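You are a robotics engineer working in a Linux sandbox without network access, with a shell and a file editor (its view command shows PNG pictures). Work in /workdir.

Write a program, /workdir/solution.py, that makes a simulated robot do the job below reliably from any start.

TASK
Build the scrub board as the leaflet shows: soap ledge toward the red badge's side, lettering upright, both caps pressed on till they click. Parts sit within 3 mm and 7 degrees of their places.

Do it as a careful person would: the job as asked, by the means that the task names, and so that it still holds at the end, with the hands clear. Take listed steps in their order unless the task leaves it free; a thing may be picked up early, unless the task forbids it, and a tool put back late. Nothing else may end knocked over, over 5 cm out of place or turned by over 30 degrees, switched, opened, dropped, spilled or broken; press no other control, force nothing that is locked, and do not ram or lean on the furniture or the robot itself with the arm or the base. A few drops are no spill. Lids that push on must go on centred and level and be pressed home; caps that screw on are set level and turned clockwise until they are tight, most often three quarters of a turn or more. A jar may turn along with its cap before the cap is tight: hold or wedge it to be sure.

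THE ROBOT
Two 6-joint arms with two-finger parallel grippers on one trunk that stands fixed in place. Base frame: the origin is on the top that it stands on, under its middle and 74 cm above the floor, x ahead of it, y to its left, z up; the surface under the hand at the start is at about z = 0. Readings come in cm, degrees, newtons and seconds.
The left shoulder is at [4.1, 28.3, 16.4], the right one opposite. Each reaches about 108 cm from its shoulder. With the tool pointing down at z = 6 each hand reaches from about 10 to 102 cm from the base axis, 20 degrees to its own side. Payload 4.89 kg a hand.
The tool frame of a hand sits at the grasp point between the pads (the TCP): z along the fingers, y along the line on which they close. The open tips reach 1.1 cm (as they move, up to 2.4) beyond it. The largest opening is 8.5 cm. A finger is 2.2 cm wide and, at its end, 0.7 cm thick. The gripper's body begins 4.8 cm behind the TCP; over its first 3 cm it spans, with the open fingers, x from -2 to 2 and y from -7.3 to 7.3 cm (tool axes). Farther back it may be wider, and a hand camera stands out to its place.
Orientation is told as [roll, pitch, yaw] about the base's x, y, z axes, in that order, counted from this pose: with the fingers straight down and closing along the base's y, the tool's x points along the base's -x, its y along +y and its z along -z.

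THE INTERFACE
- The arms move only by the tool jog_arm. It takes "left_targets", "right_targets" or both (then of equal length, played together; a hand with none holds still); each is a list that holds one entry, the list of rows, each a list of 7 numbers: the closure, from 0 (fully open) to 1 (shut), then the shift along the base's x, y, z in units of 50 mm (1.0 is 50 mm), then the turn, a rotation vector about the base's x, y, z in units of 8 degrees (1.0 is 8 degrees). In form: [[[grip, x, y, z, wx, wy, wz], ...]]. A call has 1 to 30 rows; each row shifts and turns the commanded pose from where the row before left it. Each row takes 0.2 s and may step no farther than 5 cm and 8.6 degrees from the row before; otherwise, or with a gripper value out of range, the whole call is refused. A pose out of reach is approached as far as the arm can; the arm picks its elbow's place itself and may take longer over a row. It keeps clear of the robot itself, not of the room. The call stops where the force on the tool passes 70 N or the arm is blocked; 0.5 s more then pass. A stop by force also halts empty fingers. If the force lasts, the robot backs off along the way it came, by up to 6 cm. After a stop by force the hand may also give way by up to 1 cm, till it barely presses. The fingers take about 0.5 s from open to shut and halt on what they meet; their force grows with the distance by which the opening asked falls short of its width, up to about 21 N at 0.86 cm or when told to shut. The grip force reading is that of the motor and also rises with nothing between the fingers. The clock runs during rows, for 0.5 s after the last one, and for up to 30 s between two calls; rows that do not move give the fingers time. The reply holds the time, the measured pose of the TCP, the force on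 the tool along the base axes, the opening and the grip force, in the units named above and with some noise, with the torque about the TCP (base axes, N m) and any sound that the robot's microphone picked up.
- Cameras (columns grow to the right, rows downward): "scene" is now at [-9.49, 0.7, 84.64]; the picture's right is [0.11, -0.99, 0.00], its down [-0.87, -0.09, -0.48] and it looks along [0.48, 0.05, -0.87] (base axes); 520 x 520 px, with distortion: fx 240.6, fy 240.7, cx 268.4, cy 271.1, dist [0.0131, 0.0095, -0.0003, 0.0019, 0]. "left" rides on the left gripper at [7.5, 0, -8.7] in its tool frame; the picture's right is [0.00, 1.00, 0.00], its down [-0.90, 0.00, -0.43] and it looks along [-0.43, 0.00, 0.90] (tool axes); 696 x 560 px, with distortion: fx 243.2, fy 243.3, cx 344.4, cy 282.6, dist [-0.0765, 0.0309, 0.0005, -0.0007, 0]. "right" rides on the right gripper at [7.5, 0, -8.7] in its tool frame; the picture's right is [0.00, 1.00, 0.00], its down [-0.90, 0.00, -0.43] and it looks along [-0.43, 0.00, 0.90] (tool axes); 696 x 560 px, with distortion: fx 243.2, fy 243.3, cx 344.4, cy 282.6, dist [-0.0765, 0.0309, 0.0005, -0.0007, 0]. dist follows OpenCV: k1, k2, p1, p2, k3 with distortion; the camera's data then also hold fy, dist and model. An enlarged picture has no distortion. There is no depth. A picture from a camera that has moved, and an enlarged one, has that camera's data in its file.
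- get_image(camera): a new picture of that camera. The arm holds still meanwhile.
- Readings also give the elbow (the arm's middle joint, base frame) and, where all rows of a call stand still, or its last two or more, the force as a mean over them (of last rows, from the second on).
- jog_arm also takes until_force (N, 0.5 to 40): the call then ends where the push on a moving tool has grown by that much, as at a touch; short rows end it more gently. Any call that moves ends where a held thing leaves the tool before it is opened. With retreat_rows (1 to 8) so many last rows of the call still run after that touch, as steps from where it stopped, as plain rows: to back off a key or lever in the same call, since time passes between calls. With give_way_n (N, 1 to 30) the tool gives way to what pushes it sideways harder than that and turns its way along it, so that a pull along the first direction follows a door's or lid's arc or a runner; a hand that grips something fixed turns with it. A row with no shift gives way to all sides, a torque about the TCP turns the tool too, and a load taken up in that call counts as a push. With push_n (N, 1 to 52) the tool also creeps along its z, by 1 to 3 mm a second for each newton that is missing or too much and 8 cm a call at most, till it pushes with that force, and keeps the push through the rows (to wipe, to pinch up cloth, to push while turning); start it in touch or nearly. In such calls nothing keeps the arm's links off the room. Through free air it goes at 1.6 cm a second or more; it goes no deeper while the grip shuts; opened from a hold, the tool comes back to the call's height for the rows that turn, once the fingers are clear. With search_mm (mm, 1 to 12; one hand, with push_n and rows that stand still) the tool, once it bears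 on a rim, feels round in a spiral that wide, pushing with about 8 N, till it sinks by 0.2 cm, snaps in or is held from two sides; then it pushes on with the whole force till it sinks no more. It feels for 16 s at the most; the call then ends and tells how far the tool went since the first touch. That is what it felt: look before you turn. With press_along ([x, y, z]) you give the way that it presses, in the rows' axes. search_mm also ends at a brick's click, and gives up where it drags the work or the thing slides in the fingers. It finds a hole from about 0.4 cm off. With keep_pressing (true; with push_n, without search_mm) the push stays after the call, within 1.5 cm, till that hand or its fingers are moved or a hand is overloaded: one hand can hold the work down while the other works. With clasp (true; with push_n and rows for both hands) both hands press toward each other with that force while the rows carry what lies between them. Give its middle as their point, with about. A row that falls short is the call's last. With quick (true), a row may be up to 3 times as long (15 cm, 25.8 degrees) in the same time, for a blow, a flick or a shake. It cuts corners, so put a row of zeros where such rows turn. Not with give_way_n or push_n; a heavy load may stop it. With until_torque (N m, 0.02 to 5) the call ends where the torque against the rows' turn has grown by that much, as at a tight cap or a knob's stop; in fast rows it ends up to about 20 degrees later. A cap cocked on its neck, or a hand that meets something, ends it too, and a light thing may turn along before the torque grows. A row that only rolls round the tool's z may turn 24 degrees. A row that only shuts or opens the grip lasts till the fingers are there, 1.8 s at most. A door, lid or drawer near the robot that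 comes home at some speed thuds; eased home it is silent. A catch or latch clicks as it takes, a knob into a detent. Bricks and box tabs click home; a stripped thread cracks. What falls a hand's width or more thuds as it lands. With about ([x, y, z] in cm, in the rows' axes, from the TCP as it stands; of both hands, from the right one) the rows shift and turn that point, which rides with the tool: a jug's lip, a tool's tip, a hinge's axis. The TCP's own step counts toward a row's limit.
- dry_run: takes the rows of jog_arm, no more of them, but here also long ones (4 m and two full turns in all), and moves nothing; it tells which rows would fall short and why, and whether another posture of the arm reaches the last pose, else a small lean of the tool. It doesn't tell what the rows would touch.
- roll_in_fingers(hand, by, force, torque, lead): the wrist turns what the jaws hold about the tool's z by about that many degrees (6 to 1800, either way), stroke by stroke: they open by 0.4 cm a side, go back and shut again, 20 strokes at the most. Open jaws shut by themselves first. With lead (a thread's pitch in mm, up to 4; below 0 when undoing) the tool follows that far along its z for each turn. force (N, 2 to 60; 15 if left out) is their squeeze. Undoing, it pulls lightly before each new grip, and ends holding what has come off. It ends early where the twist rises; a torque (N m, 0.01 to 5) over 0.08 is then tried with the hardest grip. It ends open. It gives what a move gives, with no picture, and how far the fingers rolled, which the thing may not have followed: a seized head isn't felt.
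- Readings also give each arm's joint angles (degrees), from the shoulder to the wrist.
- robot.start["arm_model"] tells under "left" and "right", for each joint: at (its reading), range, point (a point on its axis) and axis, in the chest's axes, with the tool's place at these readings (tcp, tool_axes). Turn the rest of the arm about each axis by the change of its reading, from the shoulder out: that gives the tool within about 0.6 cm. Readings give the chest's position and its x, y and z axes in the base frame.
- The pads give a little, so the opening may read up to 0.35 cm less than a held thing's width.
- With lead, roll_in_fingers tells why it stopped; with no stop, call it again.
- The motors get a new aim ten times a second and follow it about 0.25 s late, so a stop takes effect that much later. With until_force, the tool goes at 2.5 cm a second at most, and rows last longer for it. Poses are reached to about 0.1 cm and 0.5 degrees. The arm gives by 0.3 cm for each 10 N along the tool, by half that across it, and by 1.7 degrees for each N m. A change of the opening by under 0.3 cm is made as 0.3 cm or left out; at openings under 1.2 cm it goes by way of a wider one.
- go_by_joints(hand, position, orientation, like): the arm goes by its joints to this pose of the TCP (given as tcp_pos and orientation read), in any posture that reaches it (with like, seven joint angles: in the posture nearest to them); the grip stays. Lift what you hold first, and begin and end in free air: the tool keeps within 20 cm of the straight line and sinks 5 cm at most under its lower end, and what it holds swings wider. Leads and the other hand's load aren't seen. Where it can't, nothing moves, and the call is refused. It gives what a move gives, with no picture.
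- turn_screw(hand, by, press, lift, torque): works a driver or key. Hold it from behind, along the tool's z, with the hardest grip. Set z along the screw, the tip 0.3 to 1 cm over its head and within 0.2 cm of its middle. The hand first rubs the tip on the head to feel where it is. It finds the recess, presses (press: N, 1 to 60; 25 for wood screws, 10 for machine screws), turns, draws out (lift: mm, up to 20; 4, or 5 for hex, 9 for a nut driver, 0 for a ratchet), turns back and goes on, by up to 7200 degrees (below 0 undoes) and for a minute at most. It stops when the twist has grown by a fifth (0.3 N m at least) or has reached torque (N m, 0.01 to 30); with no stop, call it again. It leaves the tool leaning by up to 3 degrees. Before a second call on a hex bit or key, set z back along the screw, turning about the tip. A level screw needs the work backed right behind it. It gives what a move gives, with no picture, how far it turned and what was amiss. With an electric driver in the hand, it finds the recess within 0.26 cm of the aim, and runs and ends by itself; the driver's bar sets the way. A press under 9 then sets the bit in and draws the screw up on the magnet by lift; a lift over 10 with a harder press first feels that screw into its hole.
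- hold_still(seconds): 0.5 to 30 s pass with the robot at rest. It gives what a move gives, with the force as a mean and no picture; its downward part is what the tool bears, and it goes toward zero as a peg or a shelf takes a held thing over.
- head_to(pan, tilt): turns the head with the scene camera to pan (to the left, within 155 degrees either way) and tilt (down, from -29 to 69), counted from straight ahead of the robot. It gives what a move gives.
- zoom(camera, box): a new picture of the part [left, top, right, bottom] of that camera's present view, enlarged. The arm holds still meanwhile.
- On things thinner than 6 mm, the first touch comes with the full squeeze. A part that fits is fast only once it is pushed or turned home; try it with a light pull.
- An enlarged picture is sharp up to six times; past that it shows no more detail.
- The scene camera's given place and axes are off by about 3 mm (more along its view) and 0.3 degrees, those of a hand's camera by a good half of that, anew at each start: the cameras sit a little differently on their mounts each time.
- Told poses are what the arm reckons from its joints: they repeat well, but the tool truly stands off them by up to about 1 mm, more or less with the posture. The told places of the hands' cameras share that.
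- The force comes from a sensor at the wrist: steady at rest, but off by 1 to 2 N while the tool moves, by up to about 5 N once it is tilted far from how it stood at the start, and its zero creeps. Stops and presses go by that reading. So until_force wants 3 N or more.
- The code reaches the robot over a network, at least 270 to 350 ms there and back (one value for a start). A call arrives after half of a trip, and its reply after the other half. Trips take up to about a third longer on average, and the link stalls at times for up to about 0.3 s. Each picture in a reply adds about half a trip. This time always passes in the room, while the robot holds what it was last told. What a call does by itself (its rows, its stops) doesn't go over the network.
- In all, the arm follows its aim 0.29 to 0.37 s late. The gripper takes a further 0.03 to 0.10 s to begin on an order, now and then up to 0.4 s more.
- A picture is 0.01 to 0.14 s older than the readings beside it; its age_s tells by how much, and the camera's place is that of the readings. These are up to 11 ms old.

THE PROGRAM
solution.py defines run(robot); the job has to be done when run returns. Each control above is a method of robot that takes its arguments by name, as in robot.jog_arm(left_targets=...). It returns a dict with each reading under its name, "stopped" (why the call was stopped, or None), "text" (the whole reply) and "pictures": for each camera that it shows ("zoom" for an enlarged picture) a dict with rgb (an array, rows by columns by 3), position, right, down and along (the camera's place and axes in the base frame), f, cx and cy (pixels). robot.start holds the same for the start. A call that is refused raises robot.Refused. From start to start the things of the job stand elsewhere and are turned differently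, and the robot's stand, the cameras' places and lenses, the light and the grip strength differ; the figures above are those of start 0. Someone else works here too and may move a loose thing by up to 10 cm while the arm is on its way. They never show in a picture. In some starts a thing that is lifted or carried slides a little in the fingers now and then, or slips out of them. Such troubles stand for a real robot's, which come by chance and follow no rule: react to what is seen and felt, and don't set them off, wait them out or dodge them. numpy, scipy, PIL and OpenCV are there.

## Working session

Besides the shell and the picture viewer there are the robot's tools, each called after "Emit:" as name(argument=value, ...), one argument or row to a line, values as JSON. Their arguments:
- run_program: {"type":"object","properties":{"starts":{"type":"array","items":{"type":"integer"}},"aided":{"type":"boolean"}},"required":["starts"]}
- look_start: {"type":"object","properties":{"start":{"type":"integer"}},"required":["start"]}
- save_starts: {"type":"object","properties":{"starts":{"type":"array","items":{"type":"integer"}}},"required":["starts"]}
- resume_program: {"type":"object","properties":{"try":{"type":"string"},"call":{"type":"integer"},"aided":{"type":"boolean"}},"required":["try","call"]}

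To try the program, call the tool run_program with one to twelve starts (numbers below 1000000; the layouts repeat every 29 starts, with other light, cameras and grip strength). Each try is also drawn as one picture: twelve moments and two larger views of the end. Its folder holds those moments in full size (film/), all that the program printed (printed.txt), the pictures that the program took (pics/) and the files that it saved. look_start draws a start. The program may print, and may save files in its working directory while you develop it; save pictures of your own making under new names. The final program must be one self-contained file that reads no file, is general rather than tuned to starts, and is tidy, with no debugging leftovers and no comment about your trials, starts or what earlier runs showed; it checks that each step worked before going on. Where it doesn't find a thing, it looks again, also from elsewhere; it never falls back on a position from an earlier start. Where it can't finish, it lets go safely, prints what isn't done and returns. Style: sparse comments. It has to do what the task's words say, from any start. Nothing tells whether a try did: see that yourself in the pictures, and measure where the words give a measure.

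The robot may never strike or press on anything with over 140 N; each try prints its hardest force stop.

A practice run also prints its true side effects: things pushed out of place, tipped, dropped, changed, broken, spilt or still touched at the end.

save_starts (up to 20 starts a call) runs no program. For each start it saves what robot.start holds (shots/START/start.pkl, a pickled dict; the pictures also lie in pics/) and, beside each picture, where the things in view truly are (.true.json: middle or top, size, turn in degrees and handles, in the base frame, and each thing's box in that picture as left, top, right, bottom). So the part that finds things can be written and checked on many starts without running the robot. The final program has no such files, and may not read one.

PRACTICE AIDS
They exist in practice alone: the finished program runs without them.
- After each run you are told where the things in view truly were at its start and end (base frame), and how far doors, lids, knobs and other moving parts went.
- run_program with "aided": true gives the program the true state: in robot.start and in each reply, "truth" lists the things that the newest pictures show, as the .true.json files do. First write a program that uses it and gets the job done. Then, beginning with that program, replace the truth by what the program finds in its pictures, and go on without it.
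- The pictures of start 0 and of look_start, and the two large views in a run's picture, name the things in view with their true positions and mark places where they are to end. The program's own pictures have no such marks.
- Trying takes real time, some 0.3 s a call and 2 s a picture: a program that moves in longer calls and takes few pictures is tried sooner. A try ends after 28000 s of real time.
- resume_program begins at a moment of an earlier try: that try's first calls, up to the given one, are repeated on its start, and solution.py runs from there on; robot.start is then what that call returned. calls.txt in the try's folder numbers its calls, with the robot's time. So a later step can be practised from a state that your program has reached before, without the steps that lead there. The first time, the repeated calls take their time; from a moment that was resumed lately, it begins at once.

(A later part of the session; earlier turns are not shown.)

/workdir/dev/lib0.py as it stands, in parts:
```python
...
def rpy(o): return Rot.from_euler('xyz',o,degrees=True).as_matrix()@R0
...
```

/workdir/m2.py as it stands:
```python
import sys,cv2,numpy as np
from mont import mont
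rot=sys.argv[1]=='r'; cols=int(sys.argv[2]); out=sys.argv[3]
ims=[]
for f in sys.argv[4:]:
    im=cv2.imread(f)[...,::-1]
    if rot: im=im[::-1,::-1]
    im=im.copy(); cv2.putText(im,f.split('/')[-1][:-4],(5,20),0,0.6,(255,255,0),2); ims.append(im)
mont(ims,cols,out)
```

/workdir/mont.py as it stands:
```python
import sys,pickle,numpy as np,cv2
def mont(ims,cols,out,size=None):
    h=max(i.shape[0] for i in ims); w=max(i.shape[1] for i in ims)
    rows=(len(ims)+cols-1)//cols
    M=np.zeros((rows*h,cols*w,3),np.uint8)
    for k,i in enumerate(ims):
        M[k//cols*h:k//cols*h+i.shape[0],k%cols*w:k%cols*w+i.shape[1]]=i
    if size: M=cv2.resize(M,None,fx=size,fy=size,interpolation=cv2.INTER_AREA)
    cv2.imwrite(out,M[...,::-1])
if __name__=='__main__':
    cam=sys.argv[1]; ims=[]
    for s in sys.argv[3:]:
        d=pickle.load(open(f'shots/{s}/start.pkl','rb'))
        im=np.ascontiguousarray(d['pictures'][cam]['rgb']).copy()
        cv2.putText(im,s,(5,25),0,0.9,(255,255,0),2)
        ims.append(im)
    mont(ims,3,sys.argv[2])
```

```bash
cd /workdir; cat runs/008_start0/printed.txt; D=runs/007_start0; python3 m2.py n 3 tmp/a.png $D/{in0,in0_0,inw0_0,low0,low0_0,after1}.png
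```

```text
 cmd  -8.00  -8.00 -10.00   0.00   0.00  90.00 | got  -8.01  -8.01  -9.93   0.16  -0.00  90.00 | vs sum  -0.01  -0.01   0.07   0.10   0.10   0.00
 cmd   0.50  -0.53   0.77   0.42  -2.14   1.45 | got   0.51  -0.51   0.74   0.13  -2.00   1.49 | vs sum  -0.00   0.01   0.04  -0.20   0.24   0.04
 cmd   5.22   3.79  -0.84  -5.06  -2.49   0.17 | got   5.16   3.75  -0.86  -4.83  -2.82   0.00 | vs sum  -0.06  -0.03   0.03   0.04  -0.09  -0.13
 cmd  -9.30  -0.88  -1.50  -2.93  -2.18  -1.27 | got  -9.28  -0.91  -1.46  -3.07  -2.23  -1.16 | vs sum  -0.04  -0.06   0.06  -0.11  -0.14  -0.02
 cmd   1.65   4.17  -0.15   5.47  -2.66   1.41 | got   1.63   4.17  -0.14   5.42  -2.34   1.41 | vs sum  -0.06  -0.06   0.08  -0.15   0.18  -0.03
 cmd   3.61   0.38  -0.89  -3.69  -1.83   0.88 | got   3.62   0.38  -0.95  -3.55  -1.89   0.83 | vs sum  -0.05  -0.06   0.02  -0.01   0.12  -0.09
 cmd  -4.04  -0.84  -0.19   2.16   0.86   1.42 | got  -4.06  -0.83  -0.23   2.27   0.80   1.34 | vs sum  -0.07  -0.05  -0.02   0.09   0.07  -0.17
tail cmd  -2.62  -0.52   0.94   5.97  -5.04   6.06 | got  -2.59  -0.50   0.98   5.80  -5.09   6.29 | vs sum  -0.05  -0.04   0.02  -0.09   0.02   0.07
tail cmd   5.38   3.13   0.32  -1.26   5.83   7.84 | got   5.39   3.12   0.35  -1.26   5.77   7.76 | vs sum  -0.04  -0.04   0.05  -0.08  -0.06   0.00
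tail cmd   7.21   5.26   0.43  -4.83  -0.02   2.63 | got   7.16   5.29   0.43  -4.68   0.13   2.68 | vs sum  -0.09  -0.01   0.05   0.07   0.09   0.06
tail cmd  -5.15   1.58   0.52   2.78  -4.74  -2.65 | got  -5.13   1.56   0.56   2.74  -4.78  -2.70 | vs sum  -0.06  -0.03   0.10   0.03   0.04   0.02
 cmd   0.03   0.00   0.00   0.00   0.00   0.00 | got   0.00   0.00   0.00   0.00   0.00   0.00 | vs sum  -0.09  -0.03   0.10   0.03   0.04   0.02
 cmd   0.03   0.00   0.00   0.00   0.00   0.00 | got   0.09   0.00   0.00   0.00   0.00   0.00 | vs sum  -0.03  -0.03   0.10   0.03   0.04   0.02
 cmd   0.03   0.00   0.00   0.00   0.00   0.00 | got   0.00   0.00   0.00   0.00   0.00   0.00 | vs sum  -0.06  -0.03   0.10   0.03   0.04   0.02
 cmd   0.03   0.00   0.00   0.00   0.00   0.00 | got   0.00   0.00   0.00   0.00   0.00   0.00 | vs sum  -0.09  -0.03   0.10   0.03   0.04   0.02
 cmd   0.03   0.00   0.00   0.00   0.00   0.00 | got   0.08   0.00   0.00   0.00   0.00   0.00 | vs sum  -0.04  -0.03   0.10   0.03   0.04   0.02
 cmd   0.03   0.00   0.00   0.00   0.00   0.00 | got  -0.02  -0.01   0.00   0.00   0.00   0.00 | vs sum  -0.09  -0.04   0.10   0.03   0.04   0.02
 cmd   0.00   0.00   0.00   0.00   0.00   0.15 | got   0.00   0.00   0.00   0.00   0.00   0.00 | vs sum  -0.09  -0.04   0.10   0.03   0.04  -0.13
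 cmd   0.00   0.00   0.00   0.00   0.00   0.15 | got   0.00   0.00   0.00   0.00   0.00   0.00 | vs sum  -0.09  -0.04   0.10   0.03   0.04  -0.28
 cmd   0.00   0.00   0.00   0.00   0.00   0.15 | got   0.01   0.00   0.00  -0.00  -0.00   0.50 | vs sum  -0.08  -0.04   0.10   0.03   0.04   0.07
 cmd   0.00   0.00   0.00   0.00   0.00   0.15 | got  -0.01   0.00   0.00   0.00   0.00   0.00 | vs sum  -0.09  -0.04   0.10   0.03   0.04  -0.08
 cmd   0.00   0.00   0.00   0.00   0.00   0.15 | got   0.00   0.00   0.00   0.00   0.00   0.00 | vs sum  -0.09  -0.04   0.10   0.03   0.04  -0.23
 cmd   0.00   0.00   0.00   0.00   0.00   0.15 | got   0.00   0.00   0.00   0.00   0.00   0.00 | vs sum  -0.09  -0.04   0.10   0.03   0.04  -0.38
 cmd  -0.03  -0.09   0.14   0.00   0.00   0.00 | got   0.03  -0.09   0.07   0.00   0.00   0.00 | vs sum  -0.03  -0.04   0.03   0.03   0.04  -0.38
 cmd  -0.04   0.03  -0.02   0.00   0.00   0.00 | got   0.01   0.00   0.00   0.00   0.00   0.00 | vs sum   0.02  -0.06   0.05   0.03   0.04  -0.38
 cmd   0.13   0.11   0.05   0.00   0.00   0.00 | got   0.07   0.13   0.10   0.00   0.00   0.00 | vs sum  -0.03  -0.04   0.10   0.03   0.04  -0.38
 cmd  -0.18   0.00   0.05   0.00   0.00   0.00 | got  -0.23   0.05   0.00   0.00   0.00   0.00 | vs sum  -0.09   0.01   0.04   0.03   0.04  -0.38
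 cmd   0.08  -0.05   0.15   0.00   0.00   0.00 | got   0.14  -0.08   0.19   0.00   0.00   0.00 | vs sum  -0.03  -0.02   0.09   0.03   0.04  -0.38
 cmd  -0.11  -0.05   0.07   0.00   0.00   0.00 | got  -0.09  -0.01  -0.01   0.00   0.00   0.00 | vs sum  -0.01   0.02   0.00   0.03   0.04  -0.38
 cmd   0.00   0.00   0.00   0.01   0.60   0.06 | got   0.01   0.00   0.10  -0.06   0.51   0.49 | vs sum  -0.00   0.02   0.10  -0.05  -0.05   0.05
 cmd   0.00   0.00   0.00  -0.19  -0.11  -0.33 | got   0.00   0.00   0.00  -0.00   0.00  -0.40 | vs sum  -0.00   0.02   0.10   0.14   0.06  -0.02
 cmd   0.00   0.00   0.00  -0.38   0.19   0.17 | got  -0.10   0.01   0.01  -0.51  -0.06  -0.00 | vs sum  -0.10   0.03   0.11   0.02  -0.18  -0.20
 cmd   0.00   0.00   0.00   0.39  -0.23   0.51 | got   0.00  -0.01  -0.03   0.51   0.06   0.50 | vs sum  -0.10   0.02   0.08   0.14   0.10  -0.20
 cmd   0.00   0.00   0.00  -0.09   0.47  -0.13 | got   0.01   0.00   0.02  -0.06   0.51   0.09 | vs sum  -0.09   0.02   0.10   0.16   0.14   0.01
 cmd   0.00   0.00   0.00  -0.22   0.07   0.31 | got   0.01   0.00  -0.01  -0.51  -0.06  -0.00 | vs sum  -0.08   0.02   0.09  -0.12   0.00  -0.30
 cmd   0.01  -0.05  -0.11  -0.42   0.15   0.30 | got   0.00  -0.10  -0.11   0.00  -0.00   0.50 | vs sum  -0.10  -0.04   0.09   0.30  -0.15  -0.10
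 cmd  -0.01  -0.09   0.07  -0.38  -0.21   0.19 | got   0.01  -0.10  -0.01  -0.51  -0.06  -0.00 | vs sum  -0.07  -0.05   0.01   0.18  -0.00  -0.29
 cmd  -0.18   0.03  -0.05   0.03  -0.02   0.06 | got  -0.17   0.05   0.01   0.00   0.00   0.50 | vs sum  -0.06  -0.03   0.07   0.14   0.02   0.15
 cmd   0.06  -0.06   0.11   0.22   0.25   0.35 | got   0.09  -0.07   0.09   0.00   0.00   0.00 | vs sum  -0.03  -0.04   0.04  -0.07  -0.23  -0.20
 cmd   0.06   0.07   0.01  -0.43  -0.04  -0.23 | got   0.01   0.10   0.02  -0.51  -0.07  -0.00 | vs sum  -0.08  -0.01   0.06  -0.15  -0.26   0.03
 cmd  -0.11   0.02  -0.05  -0.31  -0.31   0.08 | got  -0.11   0.00  -0.02   0.00   0.00   0.00 | vs sum  -0.08  -0.03   0.08   0.16   0.05  -0.05
uf cmd   0.00   0.00  -2.00   0.00   0.00   0.00 | got   0.00  -0.01  -2.02   0.00   0.00   0.00 | vs sum  -0.08  -0.04   0.06   0.16   0.05  -0.05
uf cmd   0.00   0.00  -2.00   0.00   0.00   0.00 | got   0.01   0.00  -2.00   0.00   0.00   0.00 | vs sum  -0.07  -0.04   0.06   0.16   0.05  -0.05
uf cmd   0.00   0.00  -2.00   0.00   0.00   0.00 | got   0.02   0.01  -2.02   0.00   0.00   0.00 | vs sum  -0.05  -0.03   0.04   0.16   0.05  -0.05
uf cmd   0.00   0.00  -2.00   0.00   0.00   0.00 | got  -0.02  -0.01  -2.02   0.00   0.00   0.00 | vs sum  -0.07  -0.04   0.02   0.16   0.05  -0.05
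pl cmd   0.00   0.00   2.00   0.00   0.00   0.00 | got   0.01   0.01   2.02   0.00   0.00   0.00 | vs sum  -0.06  -0.03   0.04   0.16   0.05  -0.05
pl cmd   0.00   0.00   2.00   0.00   0.00   0.00 | got   0.00   0.02   2.05   0.00   0.00   0.00 | vs sum  -0.06  -0.01   0.09   0.16   0.05  -0.05
pl cmd   0.00   0.00   2.00   0.00   0.00   0.00 | got   0.01  -0.04   1.95   0.00   0.00   0.00 | vs sum  -0.05  -0.05   0.04   0.16   0.05  -0.05
pl cmd   0.00   0.00   2.00   0.00   0.00   0.00 | got  -0.01   0.00   2.01   0.00   0.00   0.00 | vs sum  -0.06  -0.05   0.05   0.16   0.05  -0.05
sl cmd   0.00   0.00  -2.00   0.00   0.00   0.00 | got   0.01   0.02  -2.04   0.00   0.00   0.00 | vs sum  -0.05  -0.03   0.01   0.16   0.05  -0.05
sl cmd   0.00   0.00  -2.00   0.00   0.00   0.00 | got   0.00   0.01  -1.95   0.00   0.00   0.00 | vs sum  -0.05  -0.02   0.06   0.16   0.05  -0.05
sl cmd   0.00   0.00  -2.00   0.00   0.00   0.00 | got   0.00  -0.02  -2.02   0.00   0.00   0.00 | vs sum  -0.05  -0.04   0.04   0.16   0.05  -0.05
sl cmd   0.00   0.00  -2.00   0.00   0.00   0.00 | got   0.02   0.01  -2.00   0.00   0.00   0.00 | vs sum  -0.03  -0.03   0.04   0.16   0.05  -0.05
```

View /workdir/tmp/a.png

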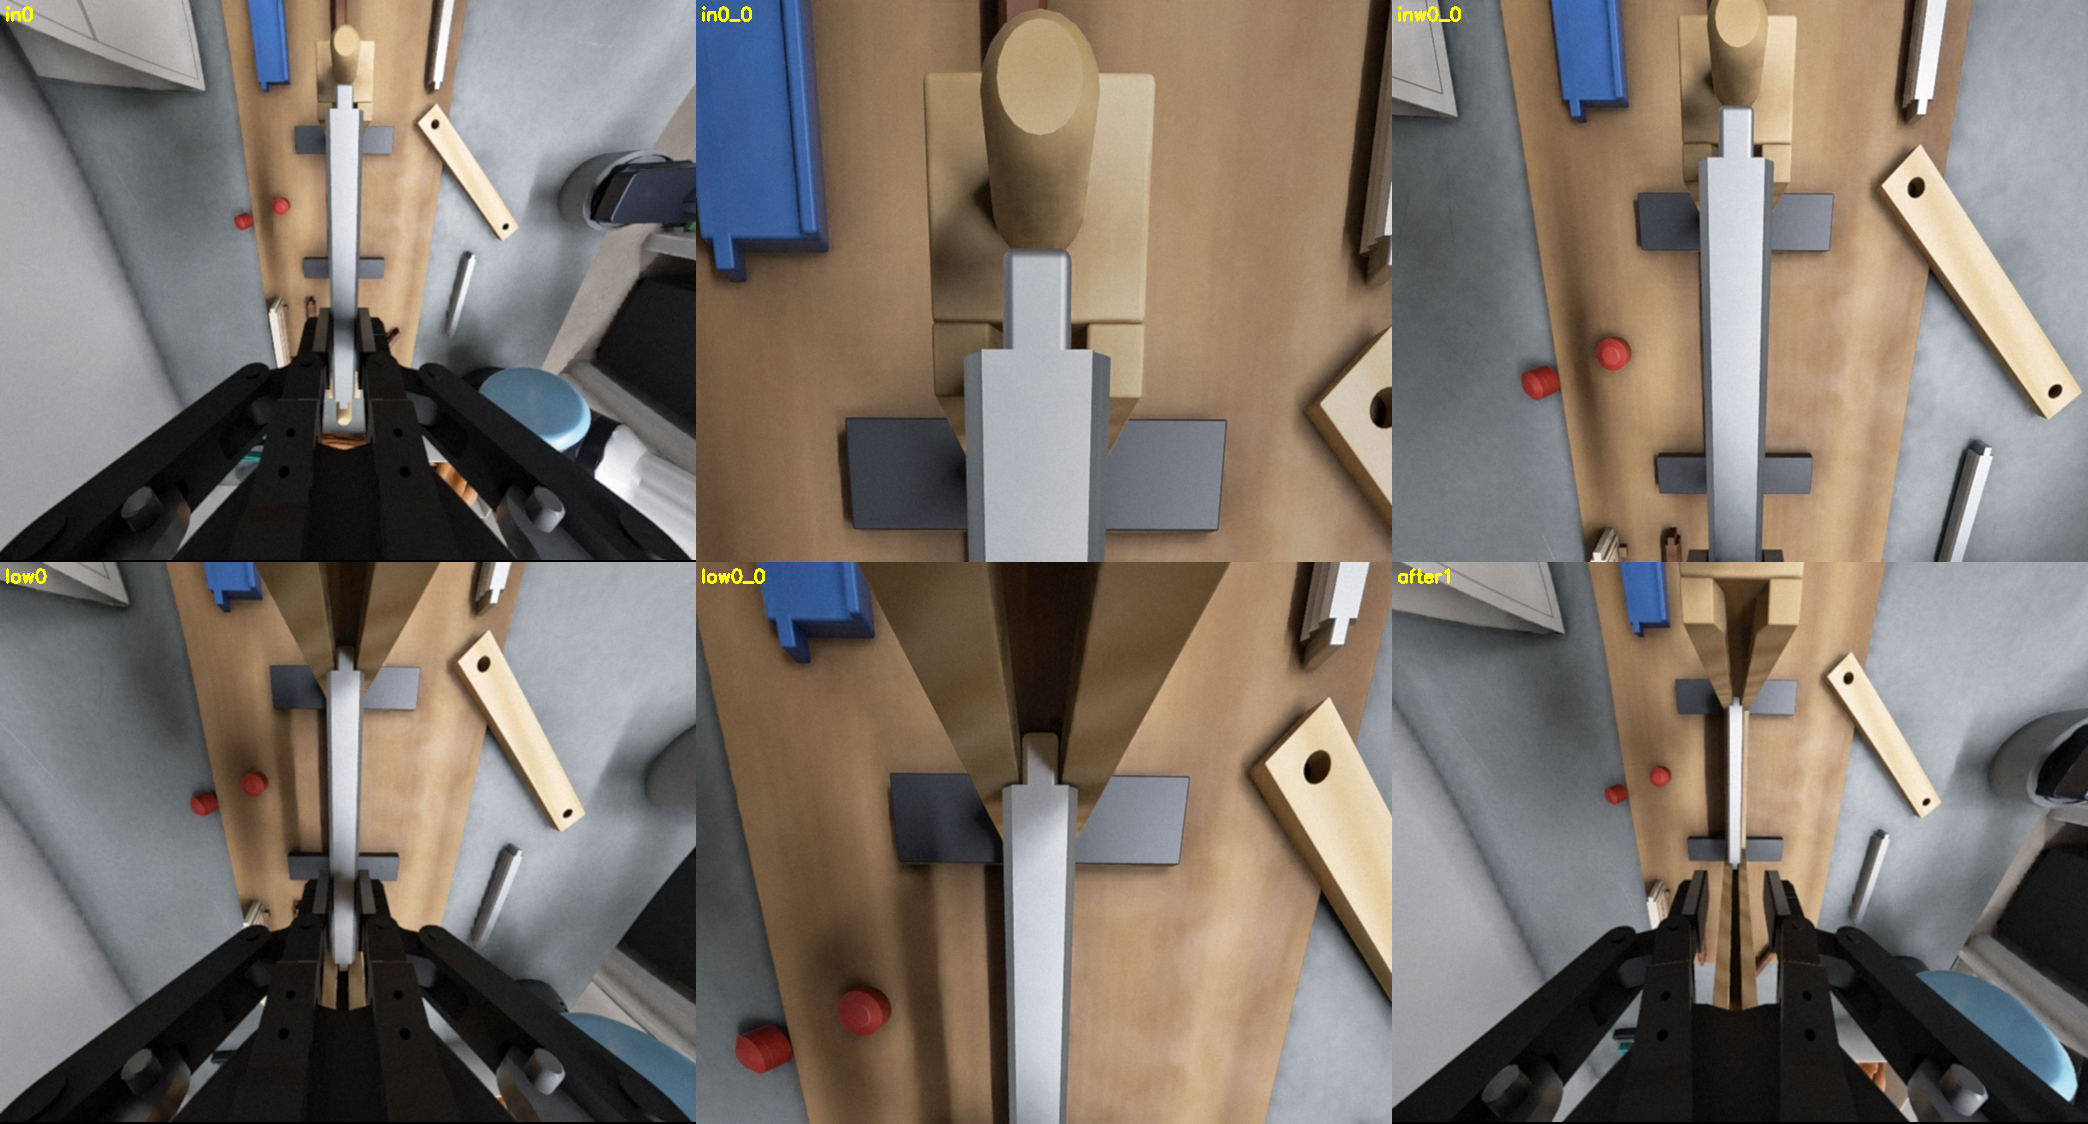

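```bash
cd /workdir; df -h . | tail -1; python3 - <<'E'
import pickle,numpy as np
from dev.lib0 import *
np.set_printoptions(precision=3,suppress=True,linewidth=200)
for s in list(range(0,40,3)):
    d=pickle.load(open(f'shots/{s}/start.pkl','rb'))
    for h in ['left','right'][s%2:s%2+1]:
        p=d['pictures'][h]; R=rpy(d[h+'_orientation']); t=np.array(d[h+'_tcp_pos'])
        print(s,h,R.T@(p['position']-t),R.T@p['along'],p['rgb'].shape,p['f'],p['cx'],p['cy'],p.get('dist'),d['arm_model'][h]['point'][0],d['chest position'])
E
```

```text
/dev/vda        252G  1.8G   80G   3% /
0 left [ 7.475  0.01  -8.783] [-0.431 -0.     0.902] (560, 696, 3) 243.2 344.4 282.6 [-0.076  0.031  0.001 -0.001  0.   ] [6.0, 42.0, 0.0] [0.01, -0.0, 16.41]
3 right [ 7.475 -0.015 -8.797] [-0.43   0.001  0.903] (560, 696, 3) 243.2 344.4 282.6 [-0.076  0.031  0.001 -0.001  0.   ] [6.0, -42.0, 0.0] [-0.01, 0.0, 16.39]
6 left [ 7.555  0.04  -8.747] [-0.43   0.001  0.903] (560, 696, 3) 243.2 344.4 282.6 [-0.076  0.031  0.001 -0.001  0.   ] [6.0, 42.0, 0.0] [-0.02, -0.0, 16.4]
9 right [ 7.51  -0.068 -8.81 ] [-0.431  0.001  0.902] (560, 696, 3) 243.2 344.4 282.6 [-0.076  0.031  0.001 -0.001  0.   ] [6.0, -42.0, 0.0] [-0.0, 0.0, 16.4]
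12 left [ 7.535  0.    -8.763] [-0.428  0.     0.904] (560, 696, 3) 243.2 344.4 282.6 [-0.076  0.031  0.001 -0.001  0.   ] [6.0, 42.0, 0.0] [-0.0, 0.0, 16.39]
15 right [ 7.54  0.   -8.81] [-0.43  -0.001  0.903] (560, 696, 3) 243.2 344.4 282.6 [-0.076  0.031  0.001 -0.001  0.   ] [6.0, -42.0, 0.0] [-0.01, -0.01, 16.41]
18 left [ 7.52  0.03 -8.77] [-0.431 -0.001  0.902] (560, 696, 3) 243.2 344.4 282.6 [-0.076  0.031  0.001 -0.001  0.   ] [6.0, 42.0, 0.0] [0.0, 0.01, 16.4]
21 right [ 7.51  0.01 -8.81] [-0.432  0.     0.902] (560, 696, 3) 243.2 344.4 282.6 [-0.076  0.031  0.001 -0.001  0.   ] [6.0, -42.0, 0.0] [0.0, 0.01, 16.41]
24 left [ 7.555 -0.01  -8.763] [-0.429 -0.001  0.903] (560, 696, 3) 243.2 344.4 282.6 [-0.076  0.031  0.001 -0.001  0.   ] [6.0, 42.0, 0.0] [-0.01, 0.0, 16.41]
27 right [ 7.52  0.   -8.79] [-0.43   0.001  0.903] (560, 696, 3) 243.2 344.4 282.6 [-0.076  0.031  0.001 -0.001  0.   ] [6.0, -42.0, 0.0] [0.01, -0.0, 16.41]
30 left [ 7.5  -0.02 -8.76] [-0.431  0.     0.902] (560, 696, 3) 243.2 344.4 282.6 [-0.076  0.031  0.001 -0.001  0.   ] [6.0, 42.0, 0.0] [0.0, -0.0, 16.39]
33 right [ 7.55  0.01 -8.81] [-0.432  0.     0.902] (560, 696, 3) 243.2 344.4 282.6 [-0.076  0.031  0.001 -0.001  0.   ] [6.0, -42.0, 0.0] [-0.02, -0.0, 16.41]
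36 left [ 7.49  0.04 -8.79] [-0.43   0.002  0.903] (560, 696, 3) 243.2 344.4 282.6 [-0.076  0.031  0.001 -0.001  0.   ] [6.0, 42.0, 0.0] [-0.01, 0.01, 16.41]
39 right [ 7.53  0.   -8.83] [-0.428 -0.001  0.904] (560, 696, 3) 243.2 344.4 282.6 [-0.076  0.031  0.001 -0.001  0.   ] [6.0, -42.0, 0.0] [0.0, -0.01, 16.39]
```

```bash
cd /workdir; mkdir -p src; cat > src/a_base.py <<'E'
"""Builds the scrub board: 4 zinc slats, 3 wooden slats, soap ledge, head panel, crown rail, 2 caps.

Lengths are in cm and angles in degrees. A pose is a 4 x 4 matrix in the base frame.
"""
import itertools
import math

import cv2
import numpy as np
from scipy.spatial.transform import Rotation

X, Y, Z = np.eye(3)


# ---------------------------------------------------------------- geometry

def unit(v):
    return np.asarray(v, float) / (np.linalg.norm(v) + 1e-12)


def pose(place=(0, 0, 0), axes=None):
    T = np.eye(4)
    T[:3, 3] = place
    if axes is not None:
        T[:3, :3] = axes
    return T


def shift(x=0.0, y=0.0, z=0.0):
    return pose((x, y, z))


def turn(axis, angle):
    return pose(axes=Rotation.from_rotvec(np.asarray(axis, float) * angle, degrees=True).as_matrix())


def inv(T):
    return pose(-T[:3, :3].T @ T[:3, 3], T[:3, :3].T)


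def apply(T, points):
    return np.asarray(points, float) @ T[:3, :3].T + T[:3, 3]


def rotvec(A, B):
    """The turn about the base axes that leads from pose A to pose B."""
    return Rotation.from_matrix(B[:3, :3] @ A[:3, :3].T).as_rotvec(degrees=True)


def angle(u, v):
    return math.degrees(math.acos(np.clip(unit(u) @ unit(v), -1, 1)))


def distance(A, B):
    return float(np.linalg.norm(A[:3, 3] - B[:3, 3]))


def at_height(T, z):
    return pose((T[0, 3], T[1, 3], z), T[:3, :3])


def flat(x, y, z, yaw):
    return shift(x, y, z) @ turn(Z, yaw)


def heading(T):
    return math.degrees(math.atan2(T[1, 0], T[0, 0]))


def axes_from(z, x):
    z = unit(z)
    x = unit(x - z * (x @ z))
    return np.column_stack([x, np.cross(z, x), z])


def box(x0, x1, y0, y1, z0, z1):
    return np.array([sorted((x0, x1)), sorted((y0, y1)), sorted((z0, z1))], float).T


def box_distance(points, b):
    q = np.abs(points - b.mean(0)) - (b[1] - b[0]) / 2
    return np.linalg.norm(np.maximum(q, 0), axis=-1) + np.minimum(q.max(-1), 0)


def box_surface(b, step):
    grids = [np.linspace(lo, hi, max(2, math.ceil((hi - lo) / step) + 1)) for lo, hi in b.T]
    points = np.stack(np.meshgrid(*grids, indexing='ij'), -1).reshape(-1, 3)
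    return points[box_distance(points, b) > -1e-6]


def hidden_by(points, eye, b, shrink=0.0):
    """Which points the box hides from the eye."""
    d = eye - points
    d = np.where(np.abs(d) < 1e-9, 1e-9, d)
    t0, t1 = (b[0] + shrink - points) / d, (b[1] - shrink - points) / d
    near, far = np.minimum(t0, t1).max(-1), np.maximum(t0, t1).min(-1)
    return (near < far) & (far > 0) & (near < 1)


def ring(radius, z, n=32, x=0.0):
    a = np.arange(n) * 2 * np.pi / n
    return np.column_stack([x + radius * np.cos(a), radius * np.sin(a), np.full(n, float(z))])


def straight(A, B, step=4.0, swing=8.0):
    w = rotvec(A, B)
    n = max(1, math.ceil(distance(A, B) / step), math.ceil(np.linalg.norm(w) / swing))
    return [pose(A[:3, 3] + (B - A)[:3, 3] * k / n, turn(w, k / n)[:3, :3] @ A[:3, :3]) for k in range(1, n + 1)]


# ---------------------------------------------------------------- the arms

DOWN = turn(Y, 180)
TRAVEL_Z = 33.5
CEILING_Z = 66.0
FULL_OPENING = 8.5
WRIST_BACK = 24.2


def upright_tool(x, y, z, yaw=0.0):
    return flat(x, y, z, yaw) @ DOWN


def tip_reach(opening):
    return 2.5 - 1.4 * (max(opening - 2.0, 0) / 6.5) ** 2


def hand_boxes(opening):
    """Boxes that enclose the hand, in its tool frame: fingers first, then body, camera and side box."""
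    g, tip = opening / 2, tip_reach(opening)
    boxes = []
    for s in (-1, 1):
        boxes += [box(-1.1, 1.1, s * g, s * (g + 0.7), tip - 3.8, tip),
                  box(-0.9, 0.9, s * (g + 0.6), s * (g + 1.4), tip - 4.4, tip - 0.6),
                  box(-1.95, 1.95, s * g, s * (g + 3.2), -5.0, tip - 4.0),
                  box(-1.5, 1.5, s * (g + 2), s * min(g + 4.8, 7.4), -9.5, tip - 6.0),
                  box(-1.5, 1.5, s * 3, s * 7.1, -9.5, -5.6)]
    return boxes + [box(-2, 2, -4.3, 4.3, -8, -4.7), box(-3.8, 3.8, -3.8, 3.8, -15, -7.8),
                    box(3.5, 9.8, -1.3, 1.3, -11.9, -8.1), box(-5.3, -3, -1.65, 1.65, -12, -8.15)]


class Arm:
    """One arm with its elbow up: where its links lie for a tool pose, and routes between poses."""

    def __init__(self, name, start):
        self.name = name
        self.side = 1 if name == 'left' else -1
        self.base = np.add(start['arm_model'][name]['point'][0], start['chest position'])
        self.home = upright_tool(self.base[0] + 32, self.base[1] + 3 * self.side, TRAVEL_Z)
        self.closure = 0.0
        self.held = None
        self.read(start)
        self.aim = self.tool

    def read(self, reply):
        axes = Rotation.from_euler('xyz', reply[self.name + '_orientation'], degrees=True).as_matrix()
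        self.tool = pose(reply[self.name + '_tcp_pos'], axes @ DOWN[:3, :3])
        self.opening = reply[self.name + '_grip_width']
        self.force = np.array(reply[self.name + '_contact_force'], float)

    def wrist(self, place, z):
        """The wrist's middle, the normal of the arm's plane and the axis of the second wrist joint."""
        middle = place - WRIST_BACK * z
        v = middle[:2] - self.base[:2]
        radius = np.linalg.norm(v)
        if radius < 15:
            return None
        a = math.atan2(v[1], v[0]) + self.side * math.asin(13.4 / radius)
        normal = np.array([-math.sin(a), math.cos(a), 0])
        axis = np.cross(z, normal)
        return (middle, normal, unit(axis)) if np.linalg.norm(axis) > 0.4 else None

    def twist(self, T):
        wrist = self.wrist(T[:3, 3], T[:3, 2])
        return None if wrist is None else math.degrees(math.atan2(wrist[2] @ -T[:3, 1], wrist[2] @ -T[:3, 0]))

    def links(self, T):
        """Spheres (x, y, z, radius) along the links from the shoulder out, or None out of reach."""
        wrist = self.wrist(T[:3, 3], T[:3, 2])
        if wrist is None or abs(self.twist(T)) > 171:
            return None
        middle, normal, axis = wrist
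        ahead, inward = np.cross(normal, Z), -self.side * normal
        second = middle - 10 * axis
        first = second - 12.7 * inward
        r, h = (first - self.base) @ ahead, first[2] - self.base[2]
        span = math.hypot(r, h)
        if not 12.5 < span < 79.5:
            return None
        a = math.atan2(h, r) + math.acos((span ** 2 + 42.5 ** 2 - 39.2 ** 2) / (85 * span))
        if a > math.radians(170):
            return None
        elbow = self.base + 42.5 * (math.cos(a) * ahead + math.sin(a) * Z)
        chain = [(self.base - 16 * Z, self.base + 2 * Z, 7.0, 4), (self.base, self.base + 15 * inward, 6.2, 4),
                 (self.base + 13.8 * inward, elbow + 13.8 * inward, 5.6, 10), (elbow + 15 * inward, elbow, 6.2, 4),
                 (elbow, first, 4.6, 12), (first - 2 * inward, second, 4.4, 6), (second, middle, 4.4, 4),
                 (middle - 2 * T[:3, 2], middle + 8 * T[:3, 2], 4.2, 5)]
        return np.vstack([np.column_stack([np.linspace(p, q, n), np.full(n, size)]) for p, q, size, n in chain])

    def route(self, A, B):
        """Poses from A to B round the arm's base, with the last joint kept off its limit."""
        twists = self.twist(A), self.twist(B)
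        if None in twists:
            return None
        ends = [T[:3, 3] - self.base for T in (A, B)]
        polar = [np.array([math.hypot(*v[:2]), math.atan2(v[1], v[0]), v[2]]) for v in ends]
        lean = Rotation.align_vectors([B[:3, 2]], [A[:3, 2]])[0].as_rotvec(degrees=True)
        for n in (1, 2, 3, 4, 6, 8, 11, 14, 18, 23, 30, 38, 48, 60):
            path = [A]
            for s in np.arange(1, n + 1) / n:
                r, a, h = polar[0] + s * (polar[1] - polar[0])
                place = self.base + (r * math.cos(a), r * math.sin(a), h)
                z = turn(lean, s)[:3, :3] @ A[:3, 2]
                wrist = self.wrist(place, z)
                if wrist is None:
                    return None
                path.append(pose(place, axes_from(z, -wrist[2])) @ turn(Z, -twists[0] - s * (twists[1] - twists[0])))
                if distance(*path[-2:]) > 4.2 or np.linalg.norm(rotvec(*path[-2:])) > 8.2:
                    break
            else:
                return path[1:]
        return None
E
python3 - <<'E'
import pickle,numpy as np
exec(open('src/a_base.py').read())
np.set_printoptions(precision=2,suppress=True,linewidth=200)
for s in [0,7,21]:
    d=pickle.load(open(f'shots/{s}/start.pkl','rb'))
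    for h in ['left','right']:
        a=Arm(h,d); L=a.links(a.tool); print(h,a.twist(a.tool),d[h+'_joint angles'][6],L[22],d[h+'_elbow'])
        B=upright_tool(30,0,20,80); p=a.route(a.tool,B); print(len(p),np.abs(p[-1]-B).max(), a.twist(B))
T=pose([27.9,22.1,36.01],Rotation.from_euler('xyz',[0.3,-55,-90.3],degrees=True).as_matrix()@DOWN[:3,:3])
a=Arm('left',d);print(a.twist(T),a.links(T)[22],'exp -143.5 [-16.21, 24.0, 47.9]')
E
```

```text
left 7.959025666502573 7.9 [-4.6  43.48 57.54  4.6 ] [-4.69, 42.78, 57.51]
11 1.577959984899735e-12 124.18182253100593
right -28.63910346074687 28.6 [  1.66 -44.37  58.62   4.6 ] [1.29, -43.71, 58.59]
11 1.5498713423767185e-12 35.81817746899406
left -13.316583317267545 -13.3 [12.74 43.6  58.34  4.6 ] [12.92, 42.92, 58.31]
18 1.5785150964120476e-12 124.1472134418549
right -11.172008932673615 11.2 [  7.09 -41.79  58.89   4.6 ] [6.99, -41.1, 58.88]
11 1.549538275469331e-12 35.835102835572606
left -14.11516144112359 -14.1 [ 6.59 42.16 58.91  4.6 ] [6.7, 41.5, 58.9]
14 1.5780710072021975e-12 124.18207141243862
right -22.39823420917679 22.4 [ 15.39 -38.12  57.68   4.6 ] [15.09, -37.52, 57.7]
11 1.5494272531668685e-12 35.83561109138037
-143.4110707190071 [-16.61  24.63  47.92   4.6 ] exp -143.5 [-16.21, 24.0, 47.9]
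```

```bash
cd /workdir; cat src/a_base.py > solution.py; cat >> solution.py <<'E'
import pickle
def run(robot):
    arms={h:Arm(h,robot.start) for h in ('left','right')}
    def follow(a,path):
        rows=[]
        for T in path:
            rows.append([0.0,*map(float,(T-a.aim)[:3,3]/5),*map(float,rotvec(a.aim,T)/8)]); a.aim=T
        for i in range(0,len(rows),30):
            r=robot.jog_arm(**{a.name+'_targets':[rows[i:i+30]]}); a.read(r)
            if r['stopped'] or distance(a.tool,a.aim)>0.5 and i+30>=len(rows): print(r['text'])
    def go(a,T):
        p=straight(a.aim,at_height(a.aim,TRAVEL_Z)); follow(a,p+a.route(p[-1],T))
    L,R=arms['left'],arms['right']
    out=[]
    def snap(a):
        r=robot.get_image(camera=a.name); p=r['pictures'][a.name]
        out.append(dict(pic=p,tool=a.tool,hand=a.name,other=(L if a is R else R).tool,truth=r.get('truth')))
    go(L,L.home)
    for x,y in [(47,-16),(24,-16)]:
        go(R,upright_tool(x,y,TRAVEL_Z)); snap(R)
    go(R,R.home)
    for x,y in [(47,32),(47,8),(24,8),(28,26)]:
        go(L,upright_tool(x,y,TRAVEL_Z)); snap(L)
    pickle.dump(out,open('survey.pkl','wb'))
E
```

```text
(no output)
```

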